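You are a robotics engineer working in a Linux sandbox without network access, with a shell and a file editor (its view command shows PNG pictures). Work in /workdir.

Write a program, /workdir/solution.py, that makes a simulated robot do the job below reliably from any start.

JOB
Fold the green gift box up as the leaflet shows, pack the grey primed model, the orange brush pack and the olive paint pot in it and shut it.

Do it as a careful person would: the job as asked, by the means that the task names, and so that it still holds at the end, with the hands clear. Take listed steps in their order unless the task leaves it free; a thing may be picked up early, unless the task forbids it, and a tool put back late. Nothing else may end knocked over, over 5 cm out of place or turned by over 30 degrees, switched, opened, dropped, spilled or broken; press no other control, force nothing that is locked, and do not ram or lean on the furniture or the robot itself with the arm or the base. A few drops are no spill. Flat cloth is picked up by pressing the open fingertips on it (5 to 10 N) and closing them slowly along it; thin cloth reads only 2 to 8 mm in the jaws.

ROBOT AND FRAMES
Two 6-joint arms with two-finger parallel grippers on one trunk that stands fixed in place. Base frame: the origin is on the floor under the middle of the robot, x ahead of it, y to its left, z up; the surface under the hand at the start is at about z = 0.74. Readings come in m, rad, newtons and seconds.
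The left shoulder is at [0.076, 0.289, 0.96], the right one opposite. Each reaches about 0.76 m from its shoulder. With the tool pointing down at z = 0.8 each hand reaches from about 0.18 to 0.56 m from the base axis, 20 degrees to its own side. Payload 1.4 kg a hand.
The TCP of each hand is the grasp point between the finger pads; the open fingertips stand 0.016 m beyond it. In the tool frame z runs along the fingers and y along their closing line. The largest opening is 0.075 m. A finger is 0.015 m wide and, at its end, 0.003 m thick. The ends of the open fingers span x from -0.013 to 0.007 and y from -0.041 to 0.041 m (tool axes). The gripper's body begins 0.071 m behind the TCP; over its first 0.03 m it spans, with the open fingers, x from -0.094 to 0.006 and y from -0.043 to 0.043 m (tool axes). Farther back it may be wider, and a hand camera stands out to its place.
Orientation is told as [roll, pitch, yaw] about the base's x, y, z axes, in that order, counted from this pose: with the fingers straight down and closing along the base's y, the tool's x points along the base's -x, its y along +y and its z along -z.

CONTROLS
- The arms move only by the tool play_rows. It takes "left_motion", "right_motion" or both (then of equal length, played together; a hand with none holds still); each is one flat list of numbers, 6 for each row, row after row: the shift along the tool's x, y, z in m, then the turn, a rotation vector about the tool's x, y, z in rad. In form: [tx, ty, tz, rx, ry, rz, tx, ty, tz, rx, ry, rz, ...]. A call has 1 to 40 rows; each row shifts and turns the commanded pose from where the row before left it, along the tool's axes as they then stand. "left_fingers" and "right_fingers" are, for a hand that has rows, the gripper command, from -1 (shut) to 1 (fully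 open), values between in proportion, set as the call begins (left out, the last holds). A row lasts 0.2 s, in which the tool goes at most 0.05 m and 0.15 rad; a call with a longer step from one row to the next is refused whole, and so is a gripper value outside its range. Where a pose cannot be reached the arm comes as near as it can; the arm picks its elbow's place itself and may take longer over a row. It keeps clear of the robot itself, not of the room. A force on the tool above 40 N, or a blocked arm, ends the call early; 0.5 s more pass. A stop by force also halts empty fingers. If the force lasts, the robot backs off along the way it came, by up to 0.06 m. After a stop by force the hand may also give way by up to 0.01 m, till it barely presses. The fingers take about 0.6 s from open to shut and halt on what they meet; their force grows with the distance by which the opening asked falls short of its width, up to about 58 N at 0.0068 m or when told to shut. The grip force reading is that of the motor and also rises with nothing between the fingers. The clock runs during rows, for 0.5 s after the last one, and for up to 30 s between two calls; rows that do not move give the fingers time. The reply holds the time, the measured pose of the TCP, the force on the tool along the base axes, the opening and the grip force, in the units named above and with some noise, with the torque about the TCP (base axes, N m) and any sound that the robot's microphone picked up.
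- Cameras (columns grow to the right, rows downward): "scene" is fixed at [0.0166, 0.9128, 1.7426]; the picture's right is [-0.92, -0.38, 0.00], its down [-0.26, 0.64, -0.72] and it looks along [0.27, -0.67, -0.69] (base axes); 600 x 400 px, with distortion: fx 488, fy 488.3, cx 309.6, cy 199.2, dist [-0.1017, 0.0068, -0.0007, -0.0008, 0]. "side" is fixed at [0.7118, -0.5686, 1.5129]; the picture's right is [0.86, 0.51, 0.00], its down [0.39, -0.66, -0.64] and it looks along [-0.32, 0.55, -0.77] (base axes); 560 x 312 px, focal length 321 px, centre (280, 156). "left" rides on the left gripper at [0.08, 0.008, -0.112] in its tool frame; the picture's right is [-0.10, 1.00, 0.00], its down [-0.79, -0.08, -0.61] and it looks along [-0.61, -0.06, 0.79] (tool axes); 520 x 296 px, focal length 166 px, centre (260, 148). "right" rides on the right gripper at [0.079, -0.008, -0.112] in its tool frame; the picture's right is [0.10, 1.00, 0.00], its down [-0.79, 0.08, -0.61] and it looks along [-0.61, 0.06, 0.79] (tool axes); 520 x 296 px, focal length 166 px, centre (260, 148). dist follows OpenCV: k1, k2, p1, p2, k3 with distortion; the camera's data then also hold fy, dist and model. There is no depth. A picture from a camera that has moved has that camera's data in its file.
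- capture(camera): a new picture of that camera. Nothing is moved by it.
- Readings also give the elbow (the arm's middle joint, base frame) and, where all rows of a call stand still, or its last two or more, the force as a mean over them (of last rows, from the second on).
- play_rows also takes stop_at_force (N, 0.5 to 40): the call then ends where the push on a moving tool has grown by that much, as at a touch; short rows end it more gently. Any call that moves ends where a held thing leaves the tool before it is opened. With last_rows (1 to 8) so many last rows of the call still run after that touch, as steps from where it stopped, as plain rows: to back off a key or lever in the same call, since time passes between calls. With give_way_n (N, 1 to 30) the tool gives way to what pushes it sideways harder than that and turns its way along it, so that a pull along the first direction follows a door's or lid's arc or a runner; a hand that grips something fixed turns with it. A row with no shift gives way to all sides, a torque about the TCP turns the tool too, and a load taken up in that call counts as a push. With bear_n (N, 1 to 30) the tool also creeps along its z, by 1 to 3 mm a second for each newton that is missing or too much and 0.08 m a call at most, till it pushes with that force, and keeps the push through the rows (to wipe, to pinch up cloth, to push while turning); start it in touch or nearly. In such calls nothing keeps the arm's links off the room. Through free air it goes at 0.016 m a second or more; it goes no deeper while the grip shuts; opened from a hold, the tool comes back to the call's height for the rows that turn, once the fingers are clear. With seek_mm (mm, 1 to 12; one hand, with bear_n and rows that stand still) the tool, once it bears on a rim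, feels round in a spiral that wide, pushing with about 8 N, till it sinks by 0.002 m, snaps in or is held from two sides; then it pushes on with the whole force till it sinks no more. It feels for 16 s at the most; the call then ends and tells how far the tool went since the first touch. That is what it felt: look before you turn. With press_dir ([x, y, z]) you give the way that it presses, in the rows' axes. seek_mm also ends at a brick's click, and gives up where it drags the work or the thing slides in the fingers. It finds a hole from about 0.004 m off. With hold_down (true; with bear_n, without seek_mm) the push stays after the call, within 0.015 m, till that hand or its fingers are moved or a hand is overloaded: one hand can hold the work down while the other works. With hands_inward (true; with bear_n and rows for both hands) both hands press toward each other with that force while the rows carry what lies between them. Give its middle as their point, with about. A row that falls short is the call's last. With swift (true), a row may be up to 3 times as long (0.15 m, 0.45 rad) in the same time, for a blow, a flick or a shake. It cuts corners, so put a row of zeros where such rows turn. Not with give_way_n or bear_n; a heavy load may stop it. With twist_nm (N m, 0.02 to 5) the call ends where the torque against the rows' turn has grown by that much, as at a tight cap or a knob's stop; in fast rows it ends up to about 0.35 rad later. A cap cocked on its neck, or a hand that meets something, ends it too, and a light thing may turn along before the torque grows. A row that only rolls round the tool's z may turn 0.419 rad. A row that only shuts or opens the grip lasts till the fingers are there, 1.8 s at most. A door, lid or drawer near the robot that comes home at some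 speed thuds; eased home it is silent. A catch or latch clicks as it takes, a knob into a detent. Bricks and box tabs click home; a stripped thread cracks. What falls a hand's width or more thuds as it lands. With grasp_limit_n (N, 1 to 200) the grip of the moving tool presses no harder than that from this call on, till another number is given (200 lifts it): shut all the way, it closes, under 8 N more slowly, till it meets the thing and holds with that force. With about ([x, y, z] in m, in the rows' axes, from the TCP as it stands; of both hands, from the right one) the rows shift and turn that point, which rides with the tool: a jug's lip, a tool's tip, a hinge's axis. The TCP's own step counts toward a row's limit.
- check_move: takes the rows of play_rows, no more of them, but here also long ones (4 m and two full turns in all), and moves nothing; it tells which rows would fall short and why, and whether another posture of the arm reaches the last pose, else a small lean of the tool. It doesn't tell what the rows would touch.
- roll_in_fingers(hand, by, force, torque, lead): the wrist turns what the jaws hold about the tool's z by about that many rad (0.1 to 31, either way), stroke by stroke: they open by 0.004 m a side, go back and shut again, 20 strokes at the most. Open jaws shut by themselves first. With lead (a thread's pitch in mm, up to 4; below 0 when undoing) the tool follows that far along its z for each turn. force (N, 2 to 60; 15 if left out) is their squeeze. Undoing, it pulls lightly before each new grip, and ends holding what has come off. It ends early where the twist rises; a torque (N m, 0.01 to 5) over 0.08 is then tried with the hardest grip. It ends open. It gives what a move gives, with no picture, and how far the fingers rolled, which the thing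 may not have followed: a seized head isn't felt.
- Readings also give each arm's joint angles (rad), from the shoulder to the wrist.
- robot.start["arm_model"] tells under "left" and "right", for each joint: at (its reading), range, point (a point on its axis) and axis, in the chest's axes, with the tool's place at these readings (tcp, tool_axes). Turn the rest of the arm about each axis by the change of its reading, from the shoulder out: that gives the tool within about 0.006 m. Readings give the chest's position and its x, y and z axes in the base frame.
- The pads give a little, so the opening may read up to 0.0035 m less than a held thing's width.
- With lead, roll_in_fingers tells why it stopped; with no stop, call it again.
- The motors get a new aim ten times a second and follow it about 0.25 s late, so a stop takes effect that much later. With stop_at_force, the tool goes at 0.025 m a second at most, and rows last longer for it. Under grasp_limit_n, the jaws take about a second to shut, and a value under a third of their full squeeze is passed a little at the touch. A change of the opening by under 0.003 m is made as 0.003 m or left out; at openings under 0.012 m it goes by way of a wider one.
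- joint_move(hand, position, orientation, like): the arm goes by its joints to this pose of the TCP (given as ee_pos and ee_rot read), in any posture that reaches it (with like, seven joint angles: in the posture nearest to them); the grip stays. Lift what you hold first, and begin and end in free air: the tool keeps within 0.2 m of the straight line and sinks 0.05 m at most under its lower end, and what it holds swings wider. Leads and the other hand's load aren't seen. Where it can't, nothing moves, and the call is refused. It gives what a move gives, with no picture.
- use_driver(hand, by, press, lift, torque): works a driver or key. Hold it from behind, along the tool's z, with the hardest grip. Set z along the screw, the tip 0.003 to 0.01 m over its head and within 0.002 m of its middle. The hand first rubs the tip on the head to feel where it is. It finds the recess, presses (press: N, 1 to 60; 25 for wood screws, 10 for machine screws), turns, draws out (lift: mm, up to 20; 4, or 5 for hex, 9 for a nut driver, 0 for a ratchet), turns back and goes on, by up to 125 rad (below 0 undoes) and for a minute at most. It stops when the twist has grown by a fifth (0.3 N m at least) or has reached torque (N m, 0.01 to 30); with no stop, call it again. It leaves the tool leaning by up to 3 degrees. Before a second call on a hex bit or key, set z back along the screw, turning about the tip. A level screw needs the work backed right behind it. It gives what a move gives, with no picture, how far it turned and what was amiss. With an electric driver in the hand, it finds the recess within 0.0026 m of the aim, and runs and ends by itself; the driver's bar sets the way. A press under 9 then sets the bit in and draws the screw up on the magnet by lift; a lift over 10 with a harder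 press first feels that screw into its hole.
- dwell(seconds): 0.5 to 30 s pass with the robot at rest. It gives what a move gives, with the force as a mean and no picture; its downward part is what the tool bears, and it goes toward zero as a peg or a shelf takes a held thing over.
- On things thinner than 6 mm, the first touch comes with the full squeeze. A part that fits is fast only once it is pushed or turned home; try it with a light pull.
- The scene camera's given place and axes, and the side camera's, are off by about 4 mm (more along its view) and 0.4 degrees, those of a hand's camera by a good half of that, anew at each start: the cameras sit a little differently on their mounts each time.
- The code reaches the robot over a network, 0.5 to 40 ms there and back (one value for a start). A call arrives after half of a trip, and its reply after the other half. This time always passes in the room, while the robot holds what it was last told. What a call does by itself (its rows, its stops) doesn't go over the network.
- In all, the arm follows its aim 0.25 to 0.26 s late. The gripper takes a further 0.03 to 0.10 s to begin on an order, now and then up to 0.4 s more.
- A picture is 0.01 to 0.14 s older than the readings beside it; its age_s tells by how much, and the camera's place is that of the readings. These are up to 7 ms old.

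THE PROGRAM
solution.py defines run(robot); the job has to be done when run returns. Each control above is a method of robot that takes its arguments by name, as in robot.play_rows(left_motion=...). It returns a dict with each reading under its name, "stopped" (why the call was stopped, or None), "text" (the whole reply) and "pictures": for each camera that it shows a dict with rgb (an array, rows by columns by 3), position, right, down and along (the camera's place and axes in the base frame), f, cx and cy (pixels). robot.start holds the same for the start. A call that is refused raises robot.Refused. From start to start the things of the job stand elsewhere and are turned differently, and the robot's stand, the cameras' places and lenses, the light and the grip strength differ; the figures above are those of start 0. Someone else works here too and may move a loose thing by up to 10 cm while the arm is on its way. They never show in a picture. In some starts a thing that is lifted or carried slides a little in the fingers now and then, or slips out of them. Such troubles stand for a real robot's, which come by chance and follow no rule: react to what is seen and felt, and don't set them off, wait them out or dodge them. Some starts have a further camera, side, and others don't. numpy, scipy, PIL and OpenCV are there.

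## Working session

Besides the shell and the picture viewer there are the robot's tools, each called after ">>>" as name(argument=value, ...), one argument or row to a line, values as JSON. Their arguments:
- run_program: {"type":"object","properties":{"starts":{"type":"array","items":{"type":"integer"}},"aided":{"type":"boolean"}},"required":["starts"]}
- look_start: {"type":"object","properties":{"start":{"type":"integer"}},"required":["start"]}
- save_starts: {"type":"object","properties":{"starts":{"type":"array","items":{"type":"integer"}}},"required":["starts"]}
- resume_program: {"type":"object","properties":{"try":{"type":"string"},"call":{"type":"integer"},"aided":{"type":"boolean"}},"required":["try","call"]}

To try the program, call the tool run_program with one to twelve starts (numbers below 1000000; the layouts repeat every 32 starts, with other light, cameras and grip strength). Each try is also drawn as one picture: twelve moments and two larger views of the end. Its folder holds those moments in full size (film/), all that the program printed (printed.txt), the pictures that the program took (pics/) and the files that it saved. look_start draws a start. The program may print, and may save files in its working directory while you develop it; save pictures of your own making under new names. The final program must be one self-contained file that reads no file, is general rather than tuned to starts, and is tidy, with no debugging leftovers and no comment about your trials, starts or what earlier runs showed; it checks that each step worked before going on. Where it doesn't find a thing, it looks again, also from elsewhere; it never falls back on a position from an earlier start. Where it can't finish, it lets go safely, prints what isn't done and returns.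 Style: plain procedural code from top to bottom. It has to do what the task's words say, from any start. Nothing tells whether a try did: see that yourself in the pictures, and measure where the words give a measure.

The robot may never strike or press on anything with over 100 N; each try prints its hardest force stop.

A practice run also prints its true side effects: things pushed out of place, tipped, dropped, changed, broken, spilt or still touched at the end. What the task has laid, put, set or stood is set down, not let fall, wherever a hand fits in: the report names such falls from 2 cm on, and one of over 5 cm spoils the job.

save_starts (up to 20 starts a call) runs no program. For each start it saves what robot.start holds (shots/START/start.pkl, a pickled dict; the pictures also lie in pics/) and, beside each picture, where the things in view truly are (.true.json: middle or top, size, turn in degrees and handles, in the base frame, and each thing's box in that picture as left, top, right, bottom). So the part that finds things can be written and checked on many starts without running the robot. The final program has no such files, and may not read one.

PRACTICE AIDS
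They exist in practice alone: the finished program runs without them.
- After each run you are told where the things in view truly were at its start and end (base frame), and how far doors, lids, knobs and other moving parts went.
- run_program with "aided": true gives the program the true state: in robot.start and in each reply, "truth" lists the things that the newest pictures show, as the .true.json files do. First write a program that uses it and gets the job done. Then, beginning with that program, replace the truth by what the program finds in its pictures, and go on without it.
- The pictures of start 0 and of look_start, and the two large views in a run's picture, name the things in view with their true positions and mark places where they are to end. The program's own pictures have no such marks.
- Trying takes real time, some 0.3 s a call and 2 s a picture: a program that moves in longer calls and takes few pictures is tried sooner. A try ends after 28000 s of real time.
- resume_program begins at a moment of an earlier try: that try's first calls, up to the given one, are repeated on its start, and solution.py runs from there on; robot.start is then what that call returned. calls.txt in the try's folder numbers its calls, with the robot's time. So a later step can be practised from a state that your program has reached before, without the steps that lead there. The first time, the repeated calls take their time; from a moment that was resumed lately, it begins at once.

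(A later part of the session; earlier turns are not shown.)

```bash
cd /workdir; cat src/e_move.py src/f_jobs.py
```

```text
# ---------------------------------------------------------------- moving

def rows_through(starts, goals, speed):
    """Rows that lead the commands of one or both arms through lists of joint angles; speed is in m a row."""
    rows, now = {hand: [] for hand in goals}, dict(starts)
    for k, pace in enumerate(np.broadcast_to(speed, max(len(g) for g in goals.values()))):
        ends, count = {hand: g[min(k, len(g) - 1)] for hand, g in goals.items()}, 1
        for hand, end in ends.items():
            p, R = forward(hand, np.linspace(now[hand], end, 9))
            count = max(count, 8 * length(np.diff(p, axis=0)).max() / pace, 8 * Rotation.from_matrix(inverse(R[:-1]) @ R[1:]).magnitude().max() / 0.14)
        for hand, end in ends.items():
            p, R = forward(hand, np.linspace(now[hand], end, int(np.ceil(count)) + 1))
            rows[hand] += np.c_[apply(inverse(R[:-1]), np.diff(p, axis=0)), Rotation.from_matrix(inverse(R[:-1]) @ R[1:]).as_rotvec()].tolist()
            now[hand] = end
    return rows


def play(S, goals, speed=0.02, still=0, jaws=None, **options):
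    """Moves one or both arms through lists of joint angles, with the jaws set to this opening as they begin."""
    rows = {hand: r + [[0.0] * 6] * still for hand, r in rows_through(S.command, goals, speed).items()}
    for hand in goals:
        S.command[hand] = goals[hand][-1]
        if jaws is not None:
            options[hand + '_fingers'] = float(np.clip(jaws / 0.0375 - 1, -1, 1))
    for k in range(0, len(rows[hand]), 40):
        S.reply = S.robot.play_rows(**{h + '_motion': sum(r[k:k + 40], []) for h, r in rows.items()}, **options)
        S.sounds += str(S.reply.get('heard', ''))
        trouble = S.reply['stopped'] or next((f'{key}: {value}' for key, value in S.reply.items() if 'out of reach' in key), None)
        if trouble:
            S.adrift.update(goals)
            raise Miss(trouble)


def settle(S, hand, back=0.0):
    """Makes the arm's command known again, by a move of its joints to where it stands, or to so far back along its fingers."""
    p, R = read_pose(S, hand)
    yaw, pitch, roll = Rotation.from_matrix(R @ DOWNWARD).as_euler('ZYX')
    S.reply = S.robot.joint_move(hand=hand, position=(p - back * R[:, 2]).tolist(), orientation=[roll, pitch, yaw], like=S.reply[hand + '_joint angles'])
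    S.command[hand] = backward(hand, p - back * R[:, 2], R)
    S.adrift.discard(hand)


def wait(S, seconds):
    S.reply = S.robot.dwell(seconds=seconds)


def arm_now(S, hand):
    return balls(hand, np.array([S.command[hand], read_joints(S, hand)]), width(S, hand)).reshape(-1, 4)


def obstacles(S, hand):
    return np.concatenate([spheres(standing(card_points(S.box, S.folds)), 0.004), arm_now(S, OTHER[hand]) + [0, 0, 0, 0.012], *item_spheres(S)])


def air(S, hand, b, things):
    """How much free air there is round a hand's spheres."""
    return np.min([gap(b, things), wall_gap(S, b), body_gap(hand, b) + 0.01, (b[..., 2] - b[..., 3]).min(-1) - TABLE - 0.01], 0)


def route(S, hand, goal, jaws=None, load=NOTHING, **options):
    """Moves a hand through free air to these joint angles, round the card, the things and the other arm; load is a held thing in the tool frame."""
    things, start, opening, random = obstacles(S, hand), S.command[hand], max(width(S, hand), jaws or 0), np.random.default_rng(0)

    def cost(vias):
        knots = np.r_[[start], vias, [goal]]
        path = np.concatenate([np.linspace(a, b, int(np.abs(b - a).max() / 0.06) + 2) for a, b in zip(knots, knots[1:])])
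        room, (tcp, R) = air(S, hand, balls(hand, path, opening), things), forward(hand, path)
        if len(load):
            b = np.dstack([tcp[:, None] + load[:, :3] @ inverse(R), np.tile(load[:, 3], (len(path), 1))])
            room = np.minimum(room, np.minimum(gap(b, things), wall_gap(S, b))) + 0.015
        need = np.min([0.03 + 0 * room, room[0] + 0.2 * length(tcp - tcp[0]), room[-1] + 0.2 * length(tcp - tcp[-1])], 0)
        lack = np.maximum(need - room, 0)
        return (lack ** 2).sum() * 4000 + length(np.diff(knots, axis=0)).sum() + 100 * np.maximum(0.04 - joint_room(vias), 0).sum(), lack.max()

    def shifted(q, back, rise):
        p, R = forward(hand, q)
        other = backward(hand, p - back * R[:, 2] + max(TABLE + rise - p[2], 0) * UP, R)
        return other if joint_room(other) > 0.04 else q

    ends = [(0, 0), (0.04, 0), (0, 0.09), (0, 0.14), (0.08, 0.2)]
    best = min([np.array([shifted(start, *a), shifted(goal, *b)]) for a in ends for b in ends], key=lambda vias: cost(vias)[0])
    least = cost(best)
    for k in range(300):
        if least[1] < 0.004:
            break
        trial = best + random.normal(0, (0.12 if len(load) else 0.35) * 0.994 ** k, (2, 6)) * (random.random((2, 6)) < 0.4)
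        outcome = cost(trial)
        if outcome[0] < least[0]:
            best, least = trial, outcome
    play(S, {hand: [*best, goal]}, 0.02 if len(load) else 0.045, jaws=jaws, **options)


def home(hand):
    return backward(hand, np.array([0.27, 0.42 * SIDE[hand], 1.0]), turn(1, -0.25) @ DOWNWARD)


def camera_joints(S, hand, eye, target, heading):
    """Joint angles that put a hand's camera at eye, with target in the clear part of its picture; heading is where the picture's foot points."""
    ahead = (target - eye) / length(target - eye)[..., None]
    across = np.cross(ahead, -turn(2, heading)[..., 0])
    across /= length(across)[..., None]
    R = np.stack([np.cross(across, ahead), across, ahead], -1) @ turn(1, 0.42)
    return backward(hand, eye - R @ S.mount[hand][0], R) - S.offset[hand]


def view_from(S, hand, eye, target, heading):
    """A list with a view of the table at target from as near to this place and heading (degrees) as is free; empty if nothing near is."""
    changes = np.stack(grid(np.arange(-0.2, 0.11, 0.04), np.arange(-0.36, 0.37, 0.04), (-0.04, 0, 0.04), (0, -20, 20, -40, 40)), 1)
    changes = changes[np.argsort(length(changes * [1, 1, 1.2, 0.003]))]
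    q = camera_joints(S, hand, eye + changes[:, :3], np.r_[target[:2], TABLE], np.radians(heading + changes[:, 3]))
    q = q[joint_room(q) > 0.1][:200]
    free = q[air(S, hand, balls(hand, q, 0.0), obstacles(S, hand)) > 0.035]
    if len(free):
        route(S, hand, free[0], 0.0, still=2, grasp_limit_n=200)
    return [take_view(S, hand) for _ in free[:1]]


def joints_of(S, way, steps):
    """The joint readings and commands for these steps of a way, where the box, or the item that the way is for, now stands."""
    return aim(S, way.hand, *[a[list(steps)] for a in moved(way.poses, way.box, S.box if way.at is None else way.at)])


def follow(S, way, steps, speed=0.02, fix=0, **options):
    """Plays steps of a way; fix is how often the joints' friction is then made up for."""
    rest, command = joints_of(S, way, steps)
    play(S, {way.hand: command}, speed, **options)
    for _ in range(fix):
        play(S, {way.hand: [S.command[way.hand] + 0.7 * (rest[-1] - read_joints(S, way.hand))]}, speed)


def together(S, parts, speed=0.015, **options):
    """Plays steps of two ways at once; parts has each way with its steps."""
    play(S, {way.hand: joints_of(S, way, steps)[1] for way, steps in parts}, speed, **options)


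def make_room(S, way):
    """Sends the other hand away if it is near where this way leads."""
    other = OTHER[way.hand]
    if gap(way.shape.reshape(-1, 4), arm_now(S, other)) < 0.05:
        route(S, other, home(other))


def arrive(S, way, jaws=None):
    route(S, way.hand, joints_of(S, way, [0])[1][0], way.opening if jaws is None else jaws, still=1, grasp_limit_n=200)


def let_go(S):
    """After a mishap: takes the load off both hands, opens them a little and draws them back."""
    for hand in SIDE:
        if hand in S.adrift:
            settle(S, hand)
        play(S, {hand: [read_joints(S, hand)]}, 0.02, 3, min(width(S, hand) + 0.016, 0.075), grasp_limit_n=200)
    for hand in SIDE:
        p, R = forward(hand, S.command[hand])
        if p[2] < TABLE + 0.2:
            back = backward(hand, p - 0.05 * R[:, 2] + 0.01 * UP, R)
            play(S, {hand: [back if joint_room(back) > 0.03 else S.command[hand]]}, 0.015)
        route(S, hand, home(hand))
def sweep_job(S):
    def edge(roll, push, lift, out=48):
        return step(out, -1.4, -10 - roll / 2, (-push, lift), 22, folds={'roll': roll, 'near side': roll})
    steps = [step(60, 40, -10, finger=22), step(60, 7, -10, finger=22), step(60, -1.4, -10, (0, -3), 22), step(48, -1.4, -10, (-7, -2), 22)]
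    steps += [edge(roll, 7, 1.4 * min(1, roll / 12)) for roll in (1, 6, 12, 20, 30, 40, 48, 56)]
    steps += [edge(45, 7, 0.3), edge(35, 5, 0.3), edge(26, 4, 0.3), edge(24, 0, 0, 73)]
    tipped = [{**S.folds, 'roll': roll, 'near side': roll} for roll in (20, 40, 58)]
    work = crease_ways(S, 'far side', steps, (0, -20, 20, -40, 40), range(-24, 25, 12), 0.044)
    aid = hold_ways(S, [(-104.4, y) for y in (0, -30, 30)], (3.5, 0, -17), states=tipped)
    return job([work], [aid], in_line=(1, 0.021))


def fold_steps(name, radius, first):
    up = [polar(angle, radius, push=(0, -3 - 2 * (angle > 100)), folds={name: angle, 'roll': 0}) for angle in (first, 72, 90, 108, 125)]
    down = [polar(angle, radius, push=(0, -2), folds={name: angle, 'roll': 0}) for angle in (108, 90, 72)]
    return up + down + [polar(72, radius, back=55, folds={name: 70, 'roll': 0})]


def far_side_job(S, hands=SIDE):
    tilt = -35 - S.folds['roll']
    steps = [step(32, 0, tilt, back=back) for back in (25, -12)] + fold_steps('far side', 21, 55)
    return job([crease_ways(S, 'far side', steps, (0, -20, 20, -40, 40), opening=0.055, hands=hands)])


def near_side_job(S):
    work = []
    for tilt in (-40, -34, -28):
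        steps = [step(62, 40, tilt, finger=21), step(62, 7, tilt, finger=21), step(62, -1.4, tilt, (0, -3), 21), step(30, -1.4, tilt, (-4, -3), 21),
                 step(28, -1.4, tilt, (-2, -3), 5)] + fold_steps('near side', 34, 90 + tilt)
        work.append(crease_ways(S, 'near side', steps, (0, -25, 25, -50, 50), opening=0.036))
        work[-1].cost += (tilt + 40) / 30
    return job(work)


def press_job(S, name):
    def onto(angle, radius, *push):
        return polar(angle, radius, 0, push=push, finger=-3, folds={name: angle})
    steps = [step(50, 74, finger=-3), step(45, 29, finger=-3), onto(100, 33, -3, 0), onto(125, 34, -4, -4), onto(138, 35, -4, -9), onto(147, 35, -5, -16),
             onto(138, 35, -2, -5), onto(115, 34, -1, 0), step(20, 34, finger=-3), step(20, 74, finger=-3)]
    aid = hold_ways(S, [(x, y) for x in (0, -40, 40) for y in (-100, 100, -150, 160)], PANELS[name].axes @ [2, 0, -14])
    return job([crease_ways(S, name, steps, (0, -20, 20), range(-24, 25, 12), 0.0)], [aid])


def ear_job(S, name, top):
    now, side = S.folds[name], {PANELS[name].parent: 88}
    first, rest = max(now + 10, 10), 0.6 * top + 4
    def at(angle, radius=36, **more):
        return polar(angle, radius, folds={name: angle, **side}, **more)
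    middle = (first + now) / 2
    steps = [polar(middle, 38, first - 90, back=back) for back in (50, 0)]
    steps += [at(angle) for angle in np.linspace(first, top, 5)] + [at((top + rest) / 2), at(rest), at(rest, back=50)]
    work = crease_ways(S, name, steps, [0], [s * a for s in (1, -1) for a in (90, 78, 102, 66, 114)], 0.04, best_lean=90)
    aid = hold_ways(S, [(x, y) for x in (0, -60, 60) for y in (-40, 40, -150, 160)], (0, 0, -12))
    aid.cost += 4 * length(aid.spot / 1000 - PANELS[name].crease[:2])
    return job([keep_off_card(S, work, range(2, 7), [name])], [aid])


def front_job(S):
    def link(wall, inner, *push, roll=0):
        folds = {'front wall': wall, 'wall top': inner - wall, 'roll': roll}
        return step(49 * cos(wall) + 25 * cos(inner), 49 * sin(wall) + 25 * sin(inner), inner - 90, push or (0, 0), folds=folds)
    steps = [step(125, 69, -46, finger=28), step(115, 13, -46, finger=28), step(80, 13, -46, finger=28), step(78, 13, -46),
             link(25, 55, 0, 3), link(50, 70, -4, 3), link(75, 80, -5, 1), link(90, 88, -5, 0), link(80, 85), link(58, 78), link(58, 78)]
    steps[-1].back = 0.06
    work = crease_ways(S, 'front wall', steps, [-50], opening=0.05)
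    steps = [step(10, 79, -3), polar(87, 26, -3), step(0, 70, -3), step(1, 40, -2, (0, -5)), step(1, 26, -2, (0, -8), along=4),
             step(1, 26, -2, (0, -8), along=5), polar(90, 26, 2), step(0, 79)]
    aid = crease_ways(S, 'near side', steps, (-15, -30, 0, 15), opening=0.02)
    return job([work], [aid], (slice(2, 9), slice(2, 6)))


def upright_job(S, name, angle):
    steps = [polar(90, 28, back=50), polar(90, 28), polar(angle, 28, folds={name: angle})]
    return job([keep_off_card(S, crease_ways(S, name, steps, (0, -20, 20)), [1], [name], 0.04)])


def roll_job(S):
    def upon(angle, radius, normal, toward):
        c, s = cos(angle), sin(angle)
        return step(-radius * s + 1.4 * c, 49 + radius * c + 1.4 * s, 0, (toward * s - normal * c, -normal * s - toward * c), -29)
    steps = [step(85, 119, finger=-29), step(85, 65, finger=-29), step(40, 71, 0, (-1, 0), -29), upon(0, 36, 3, 0), upon(25, 32, 5, 1.5),
             upon(45, 24, 7, 3), upon(65, 18, 10, 3), upon(85, 17, 13, 2), upon(100, 17, 17, 0), step(-16, 43, 0, (2, -24), -29),
             step(-16, 24, 0, (3, -8), -29), step(-3, 17, 0, (0, -4)), step(-3, 11, 0, (0, -20)), step(-3, 11), step(-3, 63),
             step(-6, 61), step(-6, 51, 0, (0, -10)), step(-6, 51, 0, (0, -20)), step(-6, 51, 0, (0, -30)), step(-6, 51), step(-3, 90)]
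    work = crease_ways(S, 'front wall', steps, (0, -12, 12), range(-24, 25, 12), 0.055)
    aid = hold_ways(S, [(x, y) for x in (0, -20, 20) for y in (13, 28, 43)], (0, -2, -18))
    return job([work], [aid], in_line=(0, 0.021))


def wall_grip(S, steps, shifts=(0, -25, 25)):
    return crease_ways(S, 'front wall', steps, shifts, range(-30, 31, 15), 0.045)


def back_job(S):
    def tray(pitch, push, back=0):
        return step(-3.3, 23, push=(0, -push), back=back, folds={'pitch': pitch})
    def flap(pitch, wall, lid, back=0, push=0):
        return step(19, 0, -90, (3 * push, 1.5 * push), back=back, folds={'pitch': pitch, 'back wall': wall, 'lid': lid})
    aid = wall_grip(S, [tray(0, 0, 60), tray(0, 0), tray(12, 3), tray(25, 3), tray(12, 4), tray(0, 8)])
    steps = [flap(25, 0, 0, 60), flap(25, 0, 0), flap(12, 13, 0)] + [flap(0, wall, 0, push=1) for wall in (25, 45, 70, 91)]
    steps += [flap(0, 93, 0), flap(0, 70, 0), flap(0, 54, 0), flap(0, 54, 0, 50)]
    work = crease_ways(S, 'flap', steps, (0, -30, 30), range(-30, 31, 15), 0.06, own=True)
    return job([work], [aid], (slice(None), [5]))


def twist_job(S, name, first, top, shifts):
    now, wall, rest = S.folds[name], S.folds['back wall'], 0.595 * top + 2
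    middle, last, work = (first + now) / 2 if now > 30 else first, max(rest, first - 10), []
    for end in (15, 30, 45, 60, 75):
        steps = [polar(middle, 20, first - 90, back=back) for back in (45, 0)] + [polar(first, 20, folds={name: first})]
        steps += [polar(angle, 20, folds={name: angle, 'back wall': wall + (end - wall) * share})
                  for angle, share in (((first + top) / 2, 0.5), (top, 1), ((top + rest) / 2, 0.5))]
        steps += [polar(last, 20, folds={name: last}), polar(last, 20, back=45, folds={name: rest})]
        work.append(keep_off_card(S, crease_ways(S, name, steps, shifts, range(-75, 76, 15), 0.03), (2, 3, 4), [name]))
        work[-1].cost += abs(end - wall) / 200
    aid = wall_grip(S, [step(-3.3, 23, back=60), step(-3.3, 23), step(-3.3, 23, push=(0, -8))])
    return job(work, [aid], (slice(None), [2]))


def shut_job(S):
    def ledge(out, up, tilt, *push):
        return step(out, up, tilt, push or (0, 0))
    def lid(wall, angle, tilt, push, out=122, off=0, finger=0, brace=0):
        a = wall + angle
        return step(out, -3 - off, -tilt - a, (-brace * cos(a), push + brace * sin(a)), finger, folds={'back wall': wall, 'lid': angle})
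    steps = [ledge(-5, 90, -30), ledge(-13, 66, -30), ledge(-13, 55, -30, 0, -3), ledge(-13, 55, -30, -2, -17), ledge(-13, 55, -30, 0, -3),
             ledge(-11, 60, -30), ledge(34, 70, -30), ledge(30, 72, -12), ledge(18, 72, -12, -1.5, 0), ledge(4, 64, -12, -3.5, 0),
             ledge(-8, 60, -12, -4.5, 0), ledge(-6, 54, -12, -4.5, -2), ledge(-4, 55, -12, -3, 0), ledge(25, 60, -12), ledge(30, 120, -12)]
    aid = crease_ways(S, 'front wall', steps, [0], (0, -10, 10, -20, 20), 0.04, flips=[0])
    wall = S.folds['back wall']
    steps = [lid(wall, 0, 58, 0, 175, 22), lid(wall, 0, 58, 0, 125, 12), lid(50, 0, 58, 0.5), lid(70, 0, 55, 1), lid(90, 0, 52, 1.5), lid(90, 20, 48, 2),
             lid(90, 40, 45, 2.3, 100), lid(90, 48, 42, 2.6, 72)]
    steps += [lid(90, angle, tilt, push, out, 0, -37, brace) for angle, tilt, push, out, brace in (
        (48, 42, 2.6, 70, 0), (57, 40, 3, 64, 0), (66, 40, 3.2, 58, 0), (66, 40, 3.2, 56, 1), (67, 40, 3.2, 56, 3), (68, 40, 3.2, 56, 4),
        (77, 36, 6, 58, 4), (84, 32, 9, 58, 2), (90, 26, 16, 64, 0), (90, 26, 0, 64, 0))] + [lid(90, 90, 26, 0, 60, 60, -37)]
    work = crease_ways(S, 'lid', steps, [0], range(-30, 31, 15), 0.07, own=True)
    return job([work], [aid], (slice(0, 6), [3]))
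```

```bash
cd /workdir; cat src/g_survey.py src/h_look.py src/i_items.py
```

```text
# ---------------------------------------------------------------- the table and what stands on it

CELL, CORNER = 0.004, np.array([0.1, -0.8])
CELLS = np.stack(np.meshgrid(np.arange(0.1, 0.9, CELL), np.arange(-0.8, 0.8, CELL), TABLE, indexing='ij'), -1)[:, :, 0]
LEANING, LOW_THINGS = 0.3, 0.06


def look_up(chart, points):
    return chart[tuple(np.clip((points[..., k] - CORNER[k]) / CELL + 0.5, 0, chart.shape[k] - 1).astype(int) for k in (0, 1))]


def wall_gap(S, b):
    """Least distance from spheres to the leaflet's stand, which leans back, and to low things that must stay in their place."""
    height = b[..., 2] - TABLE
    return (np.minimum(look_up(S.tall, b) + LEANING * height, np.maximum(look_up(S.low, b), height - LOW_THINGS)) - b[..., 3]).min(-1)


def distance_to(mask):
    return (ndimage.distance_transform_edt(~mask) - ndimage.distance_transform_edt(mask)) * CELL if mask.any() else np.ones(mask.shape)


def map_table(S, views):
    """Finds the table's near edge and what stands at its back; gives the cells at which something other than bare table or card is seen."""
    bare, seen, bright = np.zeros((3,) + CELLS.shape[:2])
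    for view in views:
        uv = pixels(view, CELLS)
        (red, green, blue), clear = np.moveaxis(sample(view.rgb, uv), -1, 0) + 1, sample(view.clear, uv) > 0.9
        white = (green > 125) & (np.abs(red - blue) < 0.045 * green) & (np.abs(2 * green - red - blue) < 0.08 * green)
        plain = ndimage.binary_closing(clear & (white | (sample(view.green, uv) > 0.1) & (green > 70)), iterations=2)
        parts = ndimage.label(ndimage.binary_opening(plain, iterations=2))[0]
        bare += np.isin(parts, parts[(CELLS[..., 0] < 0.52) & (parts > 0)])
        seen += clear
        bright += plain & ~white
    near = (np.abs(CELLS[0, :, 1]) < 0.5) & bare.any(0)
    S.edge = np.percentile(CELLS[(bare > 0).argmax(0), 0, 0][near], 50)
    taken = ndimage.binary_opening((bare < 0.3 * seen) | (seen == 0) & (CELLS[..., 0] > 0.55), iterations=2) & (CELLS[..., 0] > S.edge + 0.03)
    parts = ndimage.label(taken)[0]
    tall = taken & np.isin(parts, parts[-1])
    S.tall = distance_to(tall)
    return taken & ~tall


def make_item(size, rims, colour):
    """size: of its body (m); rims: the heights at which its outline shows on the near and on the far side."""
    half = np.array(size) / 2
    if size[0] == size[1]:
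        outward = turn(2, np.arange(20) * np.pi / 10)[..., 0]
        rim = outward * half[0]
    else:
        sides = [(x, s, 0, s) for x in np.linspace(-0.85, 0.85, 8) for s in (1, -1)] + [(s, y, s, 0) for y in (-0.6, -0.2, 0.2, 0.6) for s in (1, -1)]
        rim, outward = np.c_[np.array(sides)[:, :2] * half[:2], np.zeros(24)], np.c_[np.array(sides)[:, 2:], np.zeros(24)]
    return SimpleNamespace(size=size, rim=rim, outward=outward, rims=rims, colour=colour)


ITEMS = {'model': make_item((0.1, 0.05, 0.033), (0.003, 0.019), lambda r, g, b: -np.log(g) - 2 * (np.abs(r - g) + np.abs(g - b)) / g),
         'brush pack': make_item((0.1, 0.03, 0.02), (0, 0.02), lambda r, g, b: np.clip(1.5 * (r - g) / r - 0.1, 0, 0.3)),
         'paint pot': make_item((0.032, 0.032, 0.033), (0.033, 0.033),
                                lambda r, g, b: np.log(g) + 2.5 * np.clip((r - b) / g, 0, 0.1) - 2 * np.maximum(np.abs(r - g) / g - 0.05, 0))}
BARREL = 0.034


def outline_contrast(views, images, item, poses, reach):
    """For each pose, how much the item's colour falls off across the outline that the item would have there."""
    points, outward, total, weight = np.float32(carried(item.rim, poses)), np.float32(item.outward @ inverse(lying(poses)[0])), 0, len(item.rim) / 3
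    for view, image in zip(views, images):
        p = points + UP * np.where(((view.position - points) * outward).sum(-1) > 0, *item.rims)[..., None]
        (inner, a), (outer, b) = [np.moveaxis(sample(image, pixels(view, p + d * outward)), -1, 0) for d in (-reach, reach)]
        total, weight = total + (np.clip(inner - outer, -0.1, 0.2) * (a * b > 0.99)).sum(-1), weight + (a * b > 0.99).sum(-1)
    return total / weight / 0.2


def find_item(S, views, name, middle, spans):
    """The pose within spans (m) of middle at which an item's outline shows best, and how well (0 to 1); the model's barrel points along its x."""
    item, found = ITEMS[name], []
    images = [np.dstack([item.colour(*cv2.split(view.rgb + 10)), view.clear]) for view in views]
    turning = item.size[0] > item.size[1]
    poses = np.stack(grid(*[m + np.arange(-span, span + 1e-6, 0.01) for m, span in zip(middle, spans)], np.arange(0, np.pi * turning + 0.01, 0.27)), 1)
    poses = poses[(look_up(S.tall, poses) > 0.01) & (poses[:, 0] > S.edge)]
    coarse = outline_contrast(views, images, item, poses, 0.009)
    for _ in range(4):
        pose = poses[coarse.argmax()]
        coarse[length(poses[:, :2] - pose[:2]) < 0.03] = -1
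        for size, reach in ((0.003, 0.005), (0.001, 0.003), (0.0005, 0.0025)):
            steps = size * np.arange(-3, 4)
            near = pose + np.stack(grid(steps, steps, 20 * steps if turning else [0]), 1)
            fine = outline_contrast(views, images, item, near, reach)
            pose = np.average(near, 0, np.exp((fine - fine.max()) / 0.01))
        found.append((fine.max(), *pose))
    quality, *pose = max(found)
    if name == 'model':
        sign, y, x = np.meshgrid((1, -1), np.arange(-8, 8.1), np.arange(60, 80, 2.0), indexing='ij')
        points = carried(np.stack([sign * x, y, 0 * x + 26], -1).reshape(-1, 3) / 1000, pose)
        colour, clear = np.moveaxis([sample(image, pixels(view, points)).reshape(2, 17, -1, 2) for view, image in zip(views, images)], -1, 0)
        ridge = np.clip(np.minimum(colour[:, :, 4:-4] - colour[:, :, :-8], colour[:, :, 4:-4] - colour[:, :, 8:]), -0.02, 0.1) * (clear[:, :, 4:-4] > 0.99)
        pose[2] = wrap(pose[2] + np.pi * ridge.mean(-1).max(-1).sum(0).argmax())
    return np.array(pose), quality


def shape_of(name, pose):
    (long, wide, high), reach = ITEMS[name].size, BARREL * (name == 'model')
    body = spheres([(x, 0, high - wide / 2) for x in np.linspace(wide - long, long - wide, 5) / 2], 0.56 * wide)
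    body = np.r_[body, spheres([(long / 2 + x, 0, 0.026) for x in (0, reach / 2, reach)], 0.005)] if reach else body
    return np.c_[carried(body[:, :3], pose), body[:, 3]]


def item_spheres(S, without=None):
    return [shape_of(name, pose) for name, pose in S.items.items() if name != without]
# ---------------------------------------------------------------- looking

# For the left hand (the right one mirrors them): the camera's place, the point looked at, and the heading.
ROOM_VIEWS = (((0.36, 0.33, 1.08), (0.45, 0.12), -80), ((0.24, 0.22, 1.1), (0.42, 0.05), -30), ((0.25, 0.1, 1.12), (0.6, 0.1), 0),
              ((0.36, 0.12, 1.08), (0.45, 0.25), 70), ((0.25, 0.33, 1.1), (0.38, 0.36), 10))
# The same, with the camera's place and the point looked at counted from the box.
BLANK_VIEWS = (((-0.12, 0.2, 0.3), (0, 0.02), -50), ((0.04, 0.2, 0.24), (0.02, 0.06), -110), ((-0.15, 0.04, 0.2), (-0.02, 0.06), 0),
               ((0, 0, 0.24), (0.02, 0.1), 70), ((-0.04, 0.02, 0.22), (0.06, -0.04), -40))
BOX_VIEWS = (((-0.12, 0.22, 0.31), (0, 0.01), -50), ((0.03, 0.24, 0.27), (0, 0), -95), ((-0.16, 0.05, 0.3), (0, 0), -10))


def tour(S, places, origin=(0, 0, 0)):
    views = []
    for hand, side in SIDE.items():
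        if len(places) > 1:
            route(S, OTHER[hand], home(OTHER[hand]))
        for eye, target, heading in places:
            views += view_from(S, hand, np.add(origin, np.multiply(eye, [1, side, 1])), np.add(origin[:2], np.multiply(target, [1, side])), side * heading)
    return views


def over_box(S):
    return np.r_[card_points(S.box, S.folds).mean(0)[:2], TABLE]


def take_bearings(S, places, near_box):
    """Looks at the flat blank from many places and calibrates both arms on it; gives the views."""
    for _ in range(3):
        views = tour(S, places, over_box(S) if near_box else (0, 0, 0))
        box = search_box(views[1::3], S.folds, *((S.box, (0.125, 0.125, 0.6)) if near_box else ((0.47, 0.15, 0), (0.2, 0.35, np.pi))), 0.025)
        sightings = [seen for seen in (sight_blank(S, view, box) for view in views) if seen]
        if all(sum(seen.hand == hand for seen in sightings) >= 2 for hand in SIDE) and np.percentile(calibrate(S, S.rounds + [sightings]), 85) < 8:
            S.rounds.append(sightings)
            for view in views:
                place_camera(S, view)
            return views
    raise GiveUp('the flat blank was not found')


def spot_items(S, views, names):
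    for name in names:
        pose, quality = find_item(S, views, name, (0.5, 0), (0.3, 0.46))
        S.items.pop(name, None)
        if quality > 0.5:
            S.items[name] = pose


def seek_item(S, name):
    """Looks for an item all over the table, from other places each time."""
    for places in (ROOM_VIEWS[1::3], ROOM_VIEWS[::2], ROOM_VIEWS):
        spot_items(S, tour(S, places), [name])
        if name in S.items:
            return
    raise GiveUp(f'the {name} was not found')


def survey(S):
    views = take_bearings(S, ROOM_VIEWS, False)
    low = map_table(S, views)
    spot_items(S, views[1::2] + views[-2:-1], ITEMS)
    for name in ITEMS:
        if name not in S.items:
            seek_item(S, name)
    for x, y, _, radius in np.concatenate(item_spheres(S)):
        low &= length(CELLS[..., :2] - [x, y]) > radius + 0.04
    S.low = distance_to(ndimage.binary_opening(low, iterations=3))


def look(S):
    """Finds the box's pose and the angles of its creases anew."""
    views = []
    for places in BOX_VIEWS:
        views += tour(S, [places], over_box(S))
        fit = fit_folded(S, views, S.box, S.folds)
        if fit.found.sum() < 0.65 * fit.due.sum():
            other = fit_folded(S, views, search_box(views, S.folds, S.box, (0.12, 0.12, 0.7), 0.015), S.folds)
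            fit = max(fit, other, key=lambda f: f.merit)
        if fit.found.sum() > max(0.6 * fit.due.sum(), 60):
            break
    if fit.found.sum() < max(0.45 * fit.due.sum(), 40):
        raise GiveUp('the box was lost from sight')
    S.box = fit.box
    S.folds.update({name: fit.folds[name] for name in S.creased})


def glance(S, hand):
    """Checks from where a hand is that the box is still in its place."""
    fit = fit_card([take_view(S, hand)], S.box, S.folds, np.r_[0.004, 0.004, 0.02, np.full(len(HINGES), 0.02)], (0.001, 0.003), (6, 4, 3, 2))
    if fit.due.sum() > 30 and fit.found.sum() < 0.3 * fit.due.sum():
        raise Miss('the box is not where it was')
    return fit


def begin(robot):
    S = SimpleNamespace(robot=robot, reply=robot.start, white={}, offset={}, mount={}, command={}, adrift=set(), sounds='', rounds=[],
                        box=np.array([0.45, 0.15, 0]), folds={name: 0.0 for name in HINGES + ['roll']}, creased=set(), items={}, packed=[],
                        edge=0.15, tall=0.55 - CELLS[..., 0], low=np.ones(CELLS.shape[:2]))
    for hand in SIDE:
        (p, R), picture = read_pose(S, hand), robot.start['pictures'][hand]
        S.mount[hand] = (picture['position'] - p) @ R, R.T @ np.c_[picture['right'], picture['down'], picture['along']]
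        S.offset[hand], S.command[hand] = np.zeros(6), read_joints(S, hand)
    S.given_mount = dict(S.mount)
    return S
# ---------------------------------------------------------------- handling the items

GENTLE = 10
ASIDE = -0.215


def item_ways(S, name):
    """Ways to take an item across its width, with the jaws opened generously or just enough. Steps: near, at, lifted, over the box's rim."""
    (long, wide, _), pose, sets = ITEMS[name].size, S.items[name], []
    lines, tilts = (range(0, 180, 15), [0]) if long == wide else ([0], (0, -9, 9, -16, 16))
    line, flip, lean, tilt = grid(np.radians(lines), (1, -1), np.radians(range(-54, 55, 9)), tilts)
    axes, height = turn(2, pose[2] + np.pi / 2 + line), 0.006 + 0.007 * np.abs(np.sin(lean)) + wide / 2 * np.abs(sin(tilt))
    origin = lying(pose)[1] + axes[..., 1] * 0.008 * np.tan(lean)[:, None] + UP * height[:, None]
    for spare in (0.022, 0.012):
        ways = make_ways(S, SIDE, [(origin, axes)] * 4, [step(0, 25, back=40), step(0, 0), step(0, 25), step(0, 64)], flip, lean,
                         0.5 * np.abs(lean) + np.abs(tilt) / 40 + 0.3 * (spare < 0.02), wide + spare, tilt)
        ways.box = pose
        sets.append(keep_off_card(S, ways, [0, 1], opening=ways.opening))
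    return sets


def transfer(S, name, goals):
    """The score, the way and the goal that best take an item from where it lies to one of the goals, each given with its cost."""
    things, best, top = [b - [0, 0, 0, 0.004] for b in item_spheres(S, name)], (0, None, None), -9
    for ways in item_ways(S, name):
        grips = options(S, [ways], ways.box, things)[:60]
        chosen = [way.index for way in grips]
        for goal, cost in goals if grips else ():
            there = SimpleNamespace(hands={way.hand for way in grips}, box=goal, poses=moved([a[chosen] for a in ways.poses], ways.box, goal), states=ways.states,
                                    opening=ITEMS[name].size[1] + 0.008, room=np.ones(len(grips)), cost=np.zeros(len(grips)))
            for end in options(S, [keep_off_card(S, there, [1], opening=there.opening, margin=-0.002)], goal, things):
                way, score = grips[end.index], min(end.score, grips[end.index].score)
                if end.hand == way.hand and score - way.cost - cost > top:
                    best, top = (score, way, goal), score - way.cost - cost
    return best


def places_aside(S, name):
    """Free places on the table to the right of where the box is folded, each with its cost."""
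    poses = np.stack(grid(np.arange(S.edge + 0.04, 0.6, 0.02), np.arange(-0.46, 0, 0.02), np.radians(range(-180, 180, 30))), 1)
    own = shape_of(name, (0, 0, 0))
    b = np.dstack([carried(own[:, :3] - TABLE * UP, poses), np.tile(own[:, 3], (len(poses), 1))])
    card = spheres(card_points(S.box, S.folds), 0)
    room = np.min([gap(b, np.concatenate([card, *item_spheres(S, name)])), wall_gap(S, b), (b[..., 0] - b[..., 3]).min(1) - S.edge + 0.01], 0)
    cost = 8 * np.maximum(0.04 - room, 0) + 5 * np.maximum((b[..., 1] + b[..., 3]).max(1) - ASIDE + 0.01, 0) + 0.3 * length(poses[:, :2] - S.items[name][:2])
    cost += 0.05 * np.abs(wrap(poses[:, 2] - S.items[name][2])) + 2 * np.maximum(length(poses[:, :2] - shoulder('right')[:2]) - 0.44, 0)
    order = np.argsort(np.where(room > 0.012, cost, 9))
    return [(poses[k], cost[k]) for k in np.r_[order[:8], order[8:400:25]] if room[k] > 0.012]


def places_in_box(S, name):
    """The model goes along the back wall, the brush pack along the front wall, and the pot beside the pack."""
    if name == 'model':
        spots = [(-s * BARREL / 2, y, 90 - 90 * s) for y in (0.028, 0.025) for s in (1, -1)]
    elif name == 'brush pack':
        spots = [(-0.021 * s, -0.029, yaw) for s in (1, -1) for yaw in (0, 180)]
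    else:
        beside = -np.sign((S.items['brush pack'] - S.box) @ turn(2, S.box[2])[:, 0])
        spots = [(0.055 * beside, -0.029, yaw) for yaw in range(0, 360, 20)]
    return [(np.r_[carried([(x, y, 0)], S.box)[0, :2], S.box[2] + np.radians(yaw)], 0) for x, y, yaw in spots]


def sight_item(S, hand, name, span):
    """Finds an item from close by, near where it was thought to be; gives how far off it was (m, with its turn)."""
    old, (pose, quality) = S.items[name], find_item(S, [take_view(S, hand)], name, S.items[name][:2], (span, span))
    if quality < 0.45:
        del S.items[name]
        raise Miss(f'the {name} is not where it was')
    if name != 'model':
        pose[2] = old[2] + (name == 'brush pack') * wrap(2 * (pose[2] - old[2])) / 2
    S.items[name] = pose
    return length(pose[:2] - old[:2]) + 0.05 * abs(wrap(pose[2] - old[2]))


def rake(S, name):
    """Draws an item that is too far off to be taken toward the robot, with the fingertips set down behind it."""
    pose, sets = S.items[name], []
    for hand in SIDE:
        heading, lean = grid(np.arctan2(*(pose[:2] - shoulder(hand)[:2])[::-1]) + np.radians([0, -15, 15]), np.radians([30, 36, 42, 48]))
        axes, body = turn(2, heading - np.pi / 2), shape_of(name, pose)[:5]
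        beyond = (axes[..., 1] @ (body[:, :3] - lying(pose)[1]).T).max(1) + body[0, 3] + 0.012
        places = [(lying(pose)[1] + axes[..., 1] * (beyond - d)[:, None], axes) for d in (-0.008, -0.008, 0.02, 0.085, 0.07)]
        steps = [step(0, 65), step(0, 11), step(0, 9), step(0, 9, along=-1.5), step(0, 65)]
        sets.append(make_ways(S, [hand], places, steps, -np.ones(len(lean)), lean, lean / 2, 0.025))
    for way in options(S, sets, S.box, item_spheres(S, name))[:1]:
        make_room(S, way)
        arrive(S, way)
        if sight_item(S, way.hand, name, 0.11) < 0.012:
            follow(S, way, [1], 0.012, fix=1)
            follow(S, way, [2, 3, 4], 0.01)
            S.items[name] = pose - 0.06 * np.r_[(way.poses[0][0] - way.poses[0][4])[:2], 0] / 0.078
            sight_item(S, way.hand, name, 0.05)
        return
    raise GiveUp(f'the {name} is out of reach')


def carry_item(S, name, way, goal, boxed):
    """Takes an item and sets it down at goal."""
    hand, wide, way.at = way.hand, ITEMS[name].size[1], S.items[name]
    make_room(S, way)
    arrive(S, way)
    if sight_item(S, hand, name, 0.11) > 0.02:
        return
    way.at = S.items[name]
    follow(S, way, [0], 0.012, fix=1)
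    if sight_item(S, hand, name, 0.02) > 0.008:
        return
    way.at = S.items[name]
    follow(S, way, [1], 0.012, fix=1)
    del S.items[name]
    play(S, {hand: [S.command[hand]]}, still=6, jaws=0, grasp_limit_n=GENTLE)
    if not wide - 0.008 < width(S, hand) < wide + 0.006:
        raise Miss(f'the {name} is not between the fingers')
    (p, R), body = forward(hand, joints_of(S, way, [1])[0][0]), shape_of(name, way.at)
    follow(S, way, [2], 0.012)
    way.at = goal
    route(S, hand, joints_of(S, way, [2 + boxed])[1][0], load=np.c_[(body[:, :3] - p) @ R, body[:, 3]])
    follow(S, way, [2 + boxed], fix=2)
    if width(S, hand) < wide - 0.008:
        raise Miss(f'the {name} slipped out')
    rest = joints_of(S, way, [2 + boxed, 2, 1])[1]
    play(S, {hand: S.command[hand] + rest[1:] - rest[0]}, (0.012, 0.006), still=1)
    play(S, {hand: [S.command[hand]]}, still=3, jaws=wide + 0.009)
    S.items[name] = goal
    play(S, {hand: S.command[hand] + rest[1::-1] - rest[2]}, 0.012)
    follow(S, way, [3], 0.015)
    sight_item(S, hand, name, 0.02)


def in_the_way(S, name):
    if name not in S.items:
        seek_item(S, name)
    b = shape_of(name, S.items[name])
    return (b[:, 1] + b[:, 3]).max() > ASIDE + 0.02


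def set_aside(S, names):
    """Sets the first of these items that can be taken down out of the way."""
    plans = [(*transfer(S, name, places_aside(S, name)), name) for name in names]
    score, way, goal, name = max(plans, key=lambda plan: min(plan[0], 0.4))
    if score > 0.2:
        carry_item(S, name, way, goal, False)
    else:
        rake(S, max(names, key=lambda name: S.items[name][0]))


def is_packed(S, name):
    if name not in S.items:
        seek_item(S, name)
    local = (shape_of(name, S.items[name])[:, :3] - lying(S.box)[1]) @ turn(2, S.box[2])
    return (np.abs(local[:, :2]) + 0.85 * shape_of(name, S.items[name])[:, 3:] < [0.082, 0.063]).all()


def pack(S, name):
    score, way, goal = transfer(S, name, places_in_box(S, name))
    if score > 0.1:
        carry_item(S, name, way, goal, True)
    else:
        set_aside(S, [name])
```

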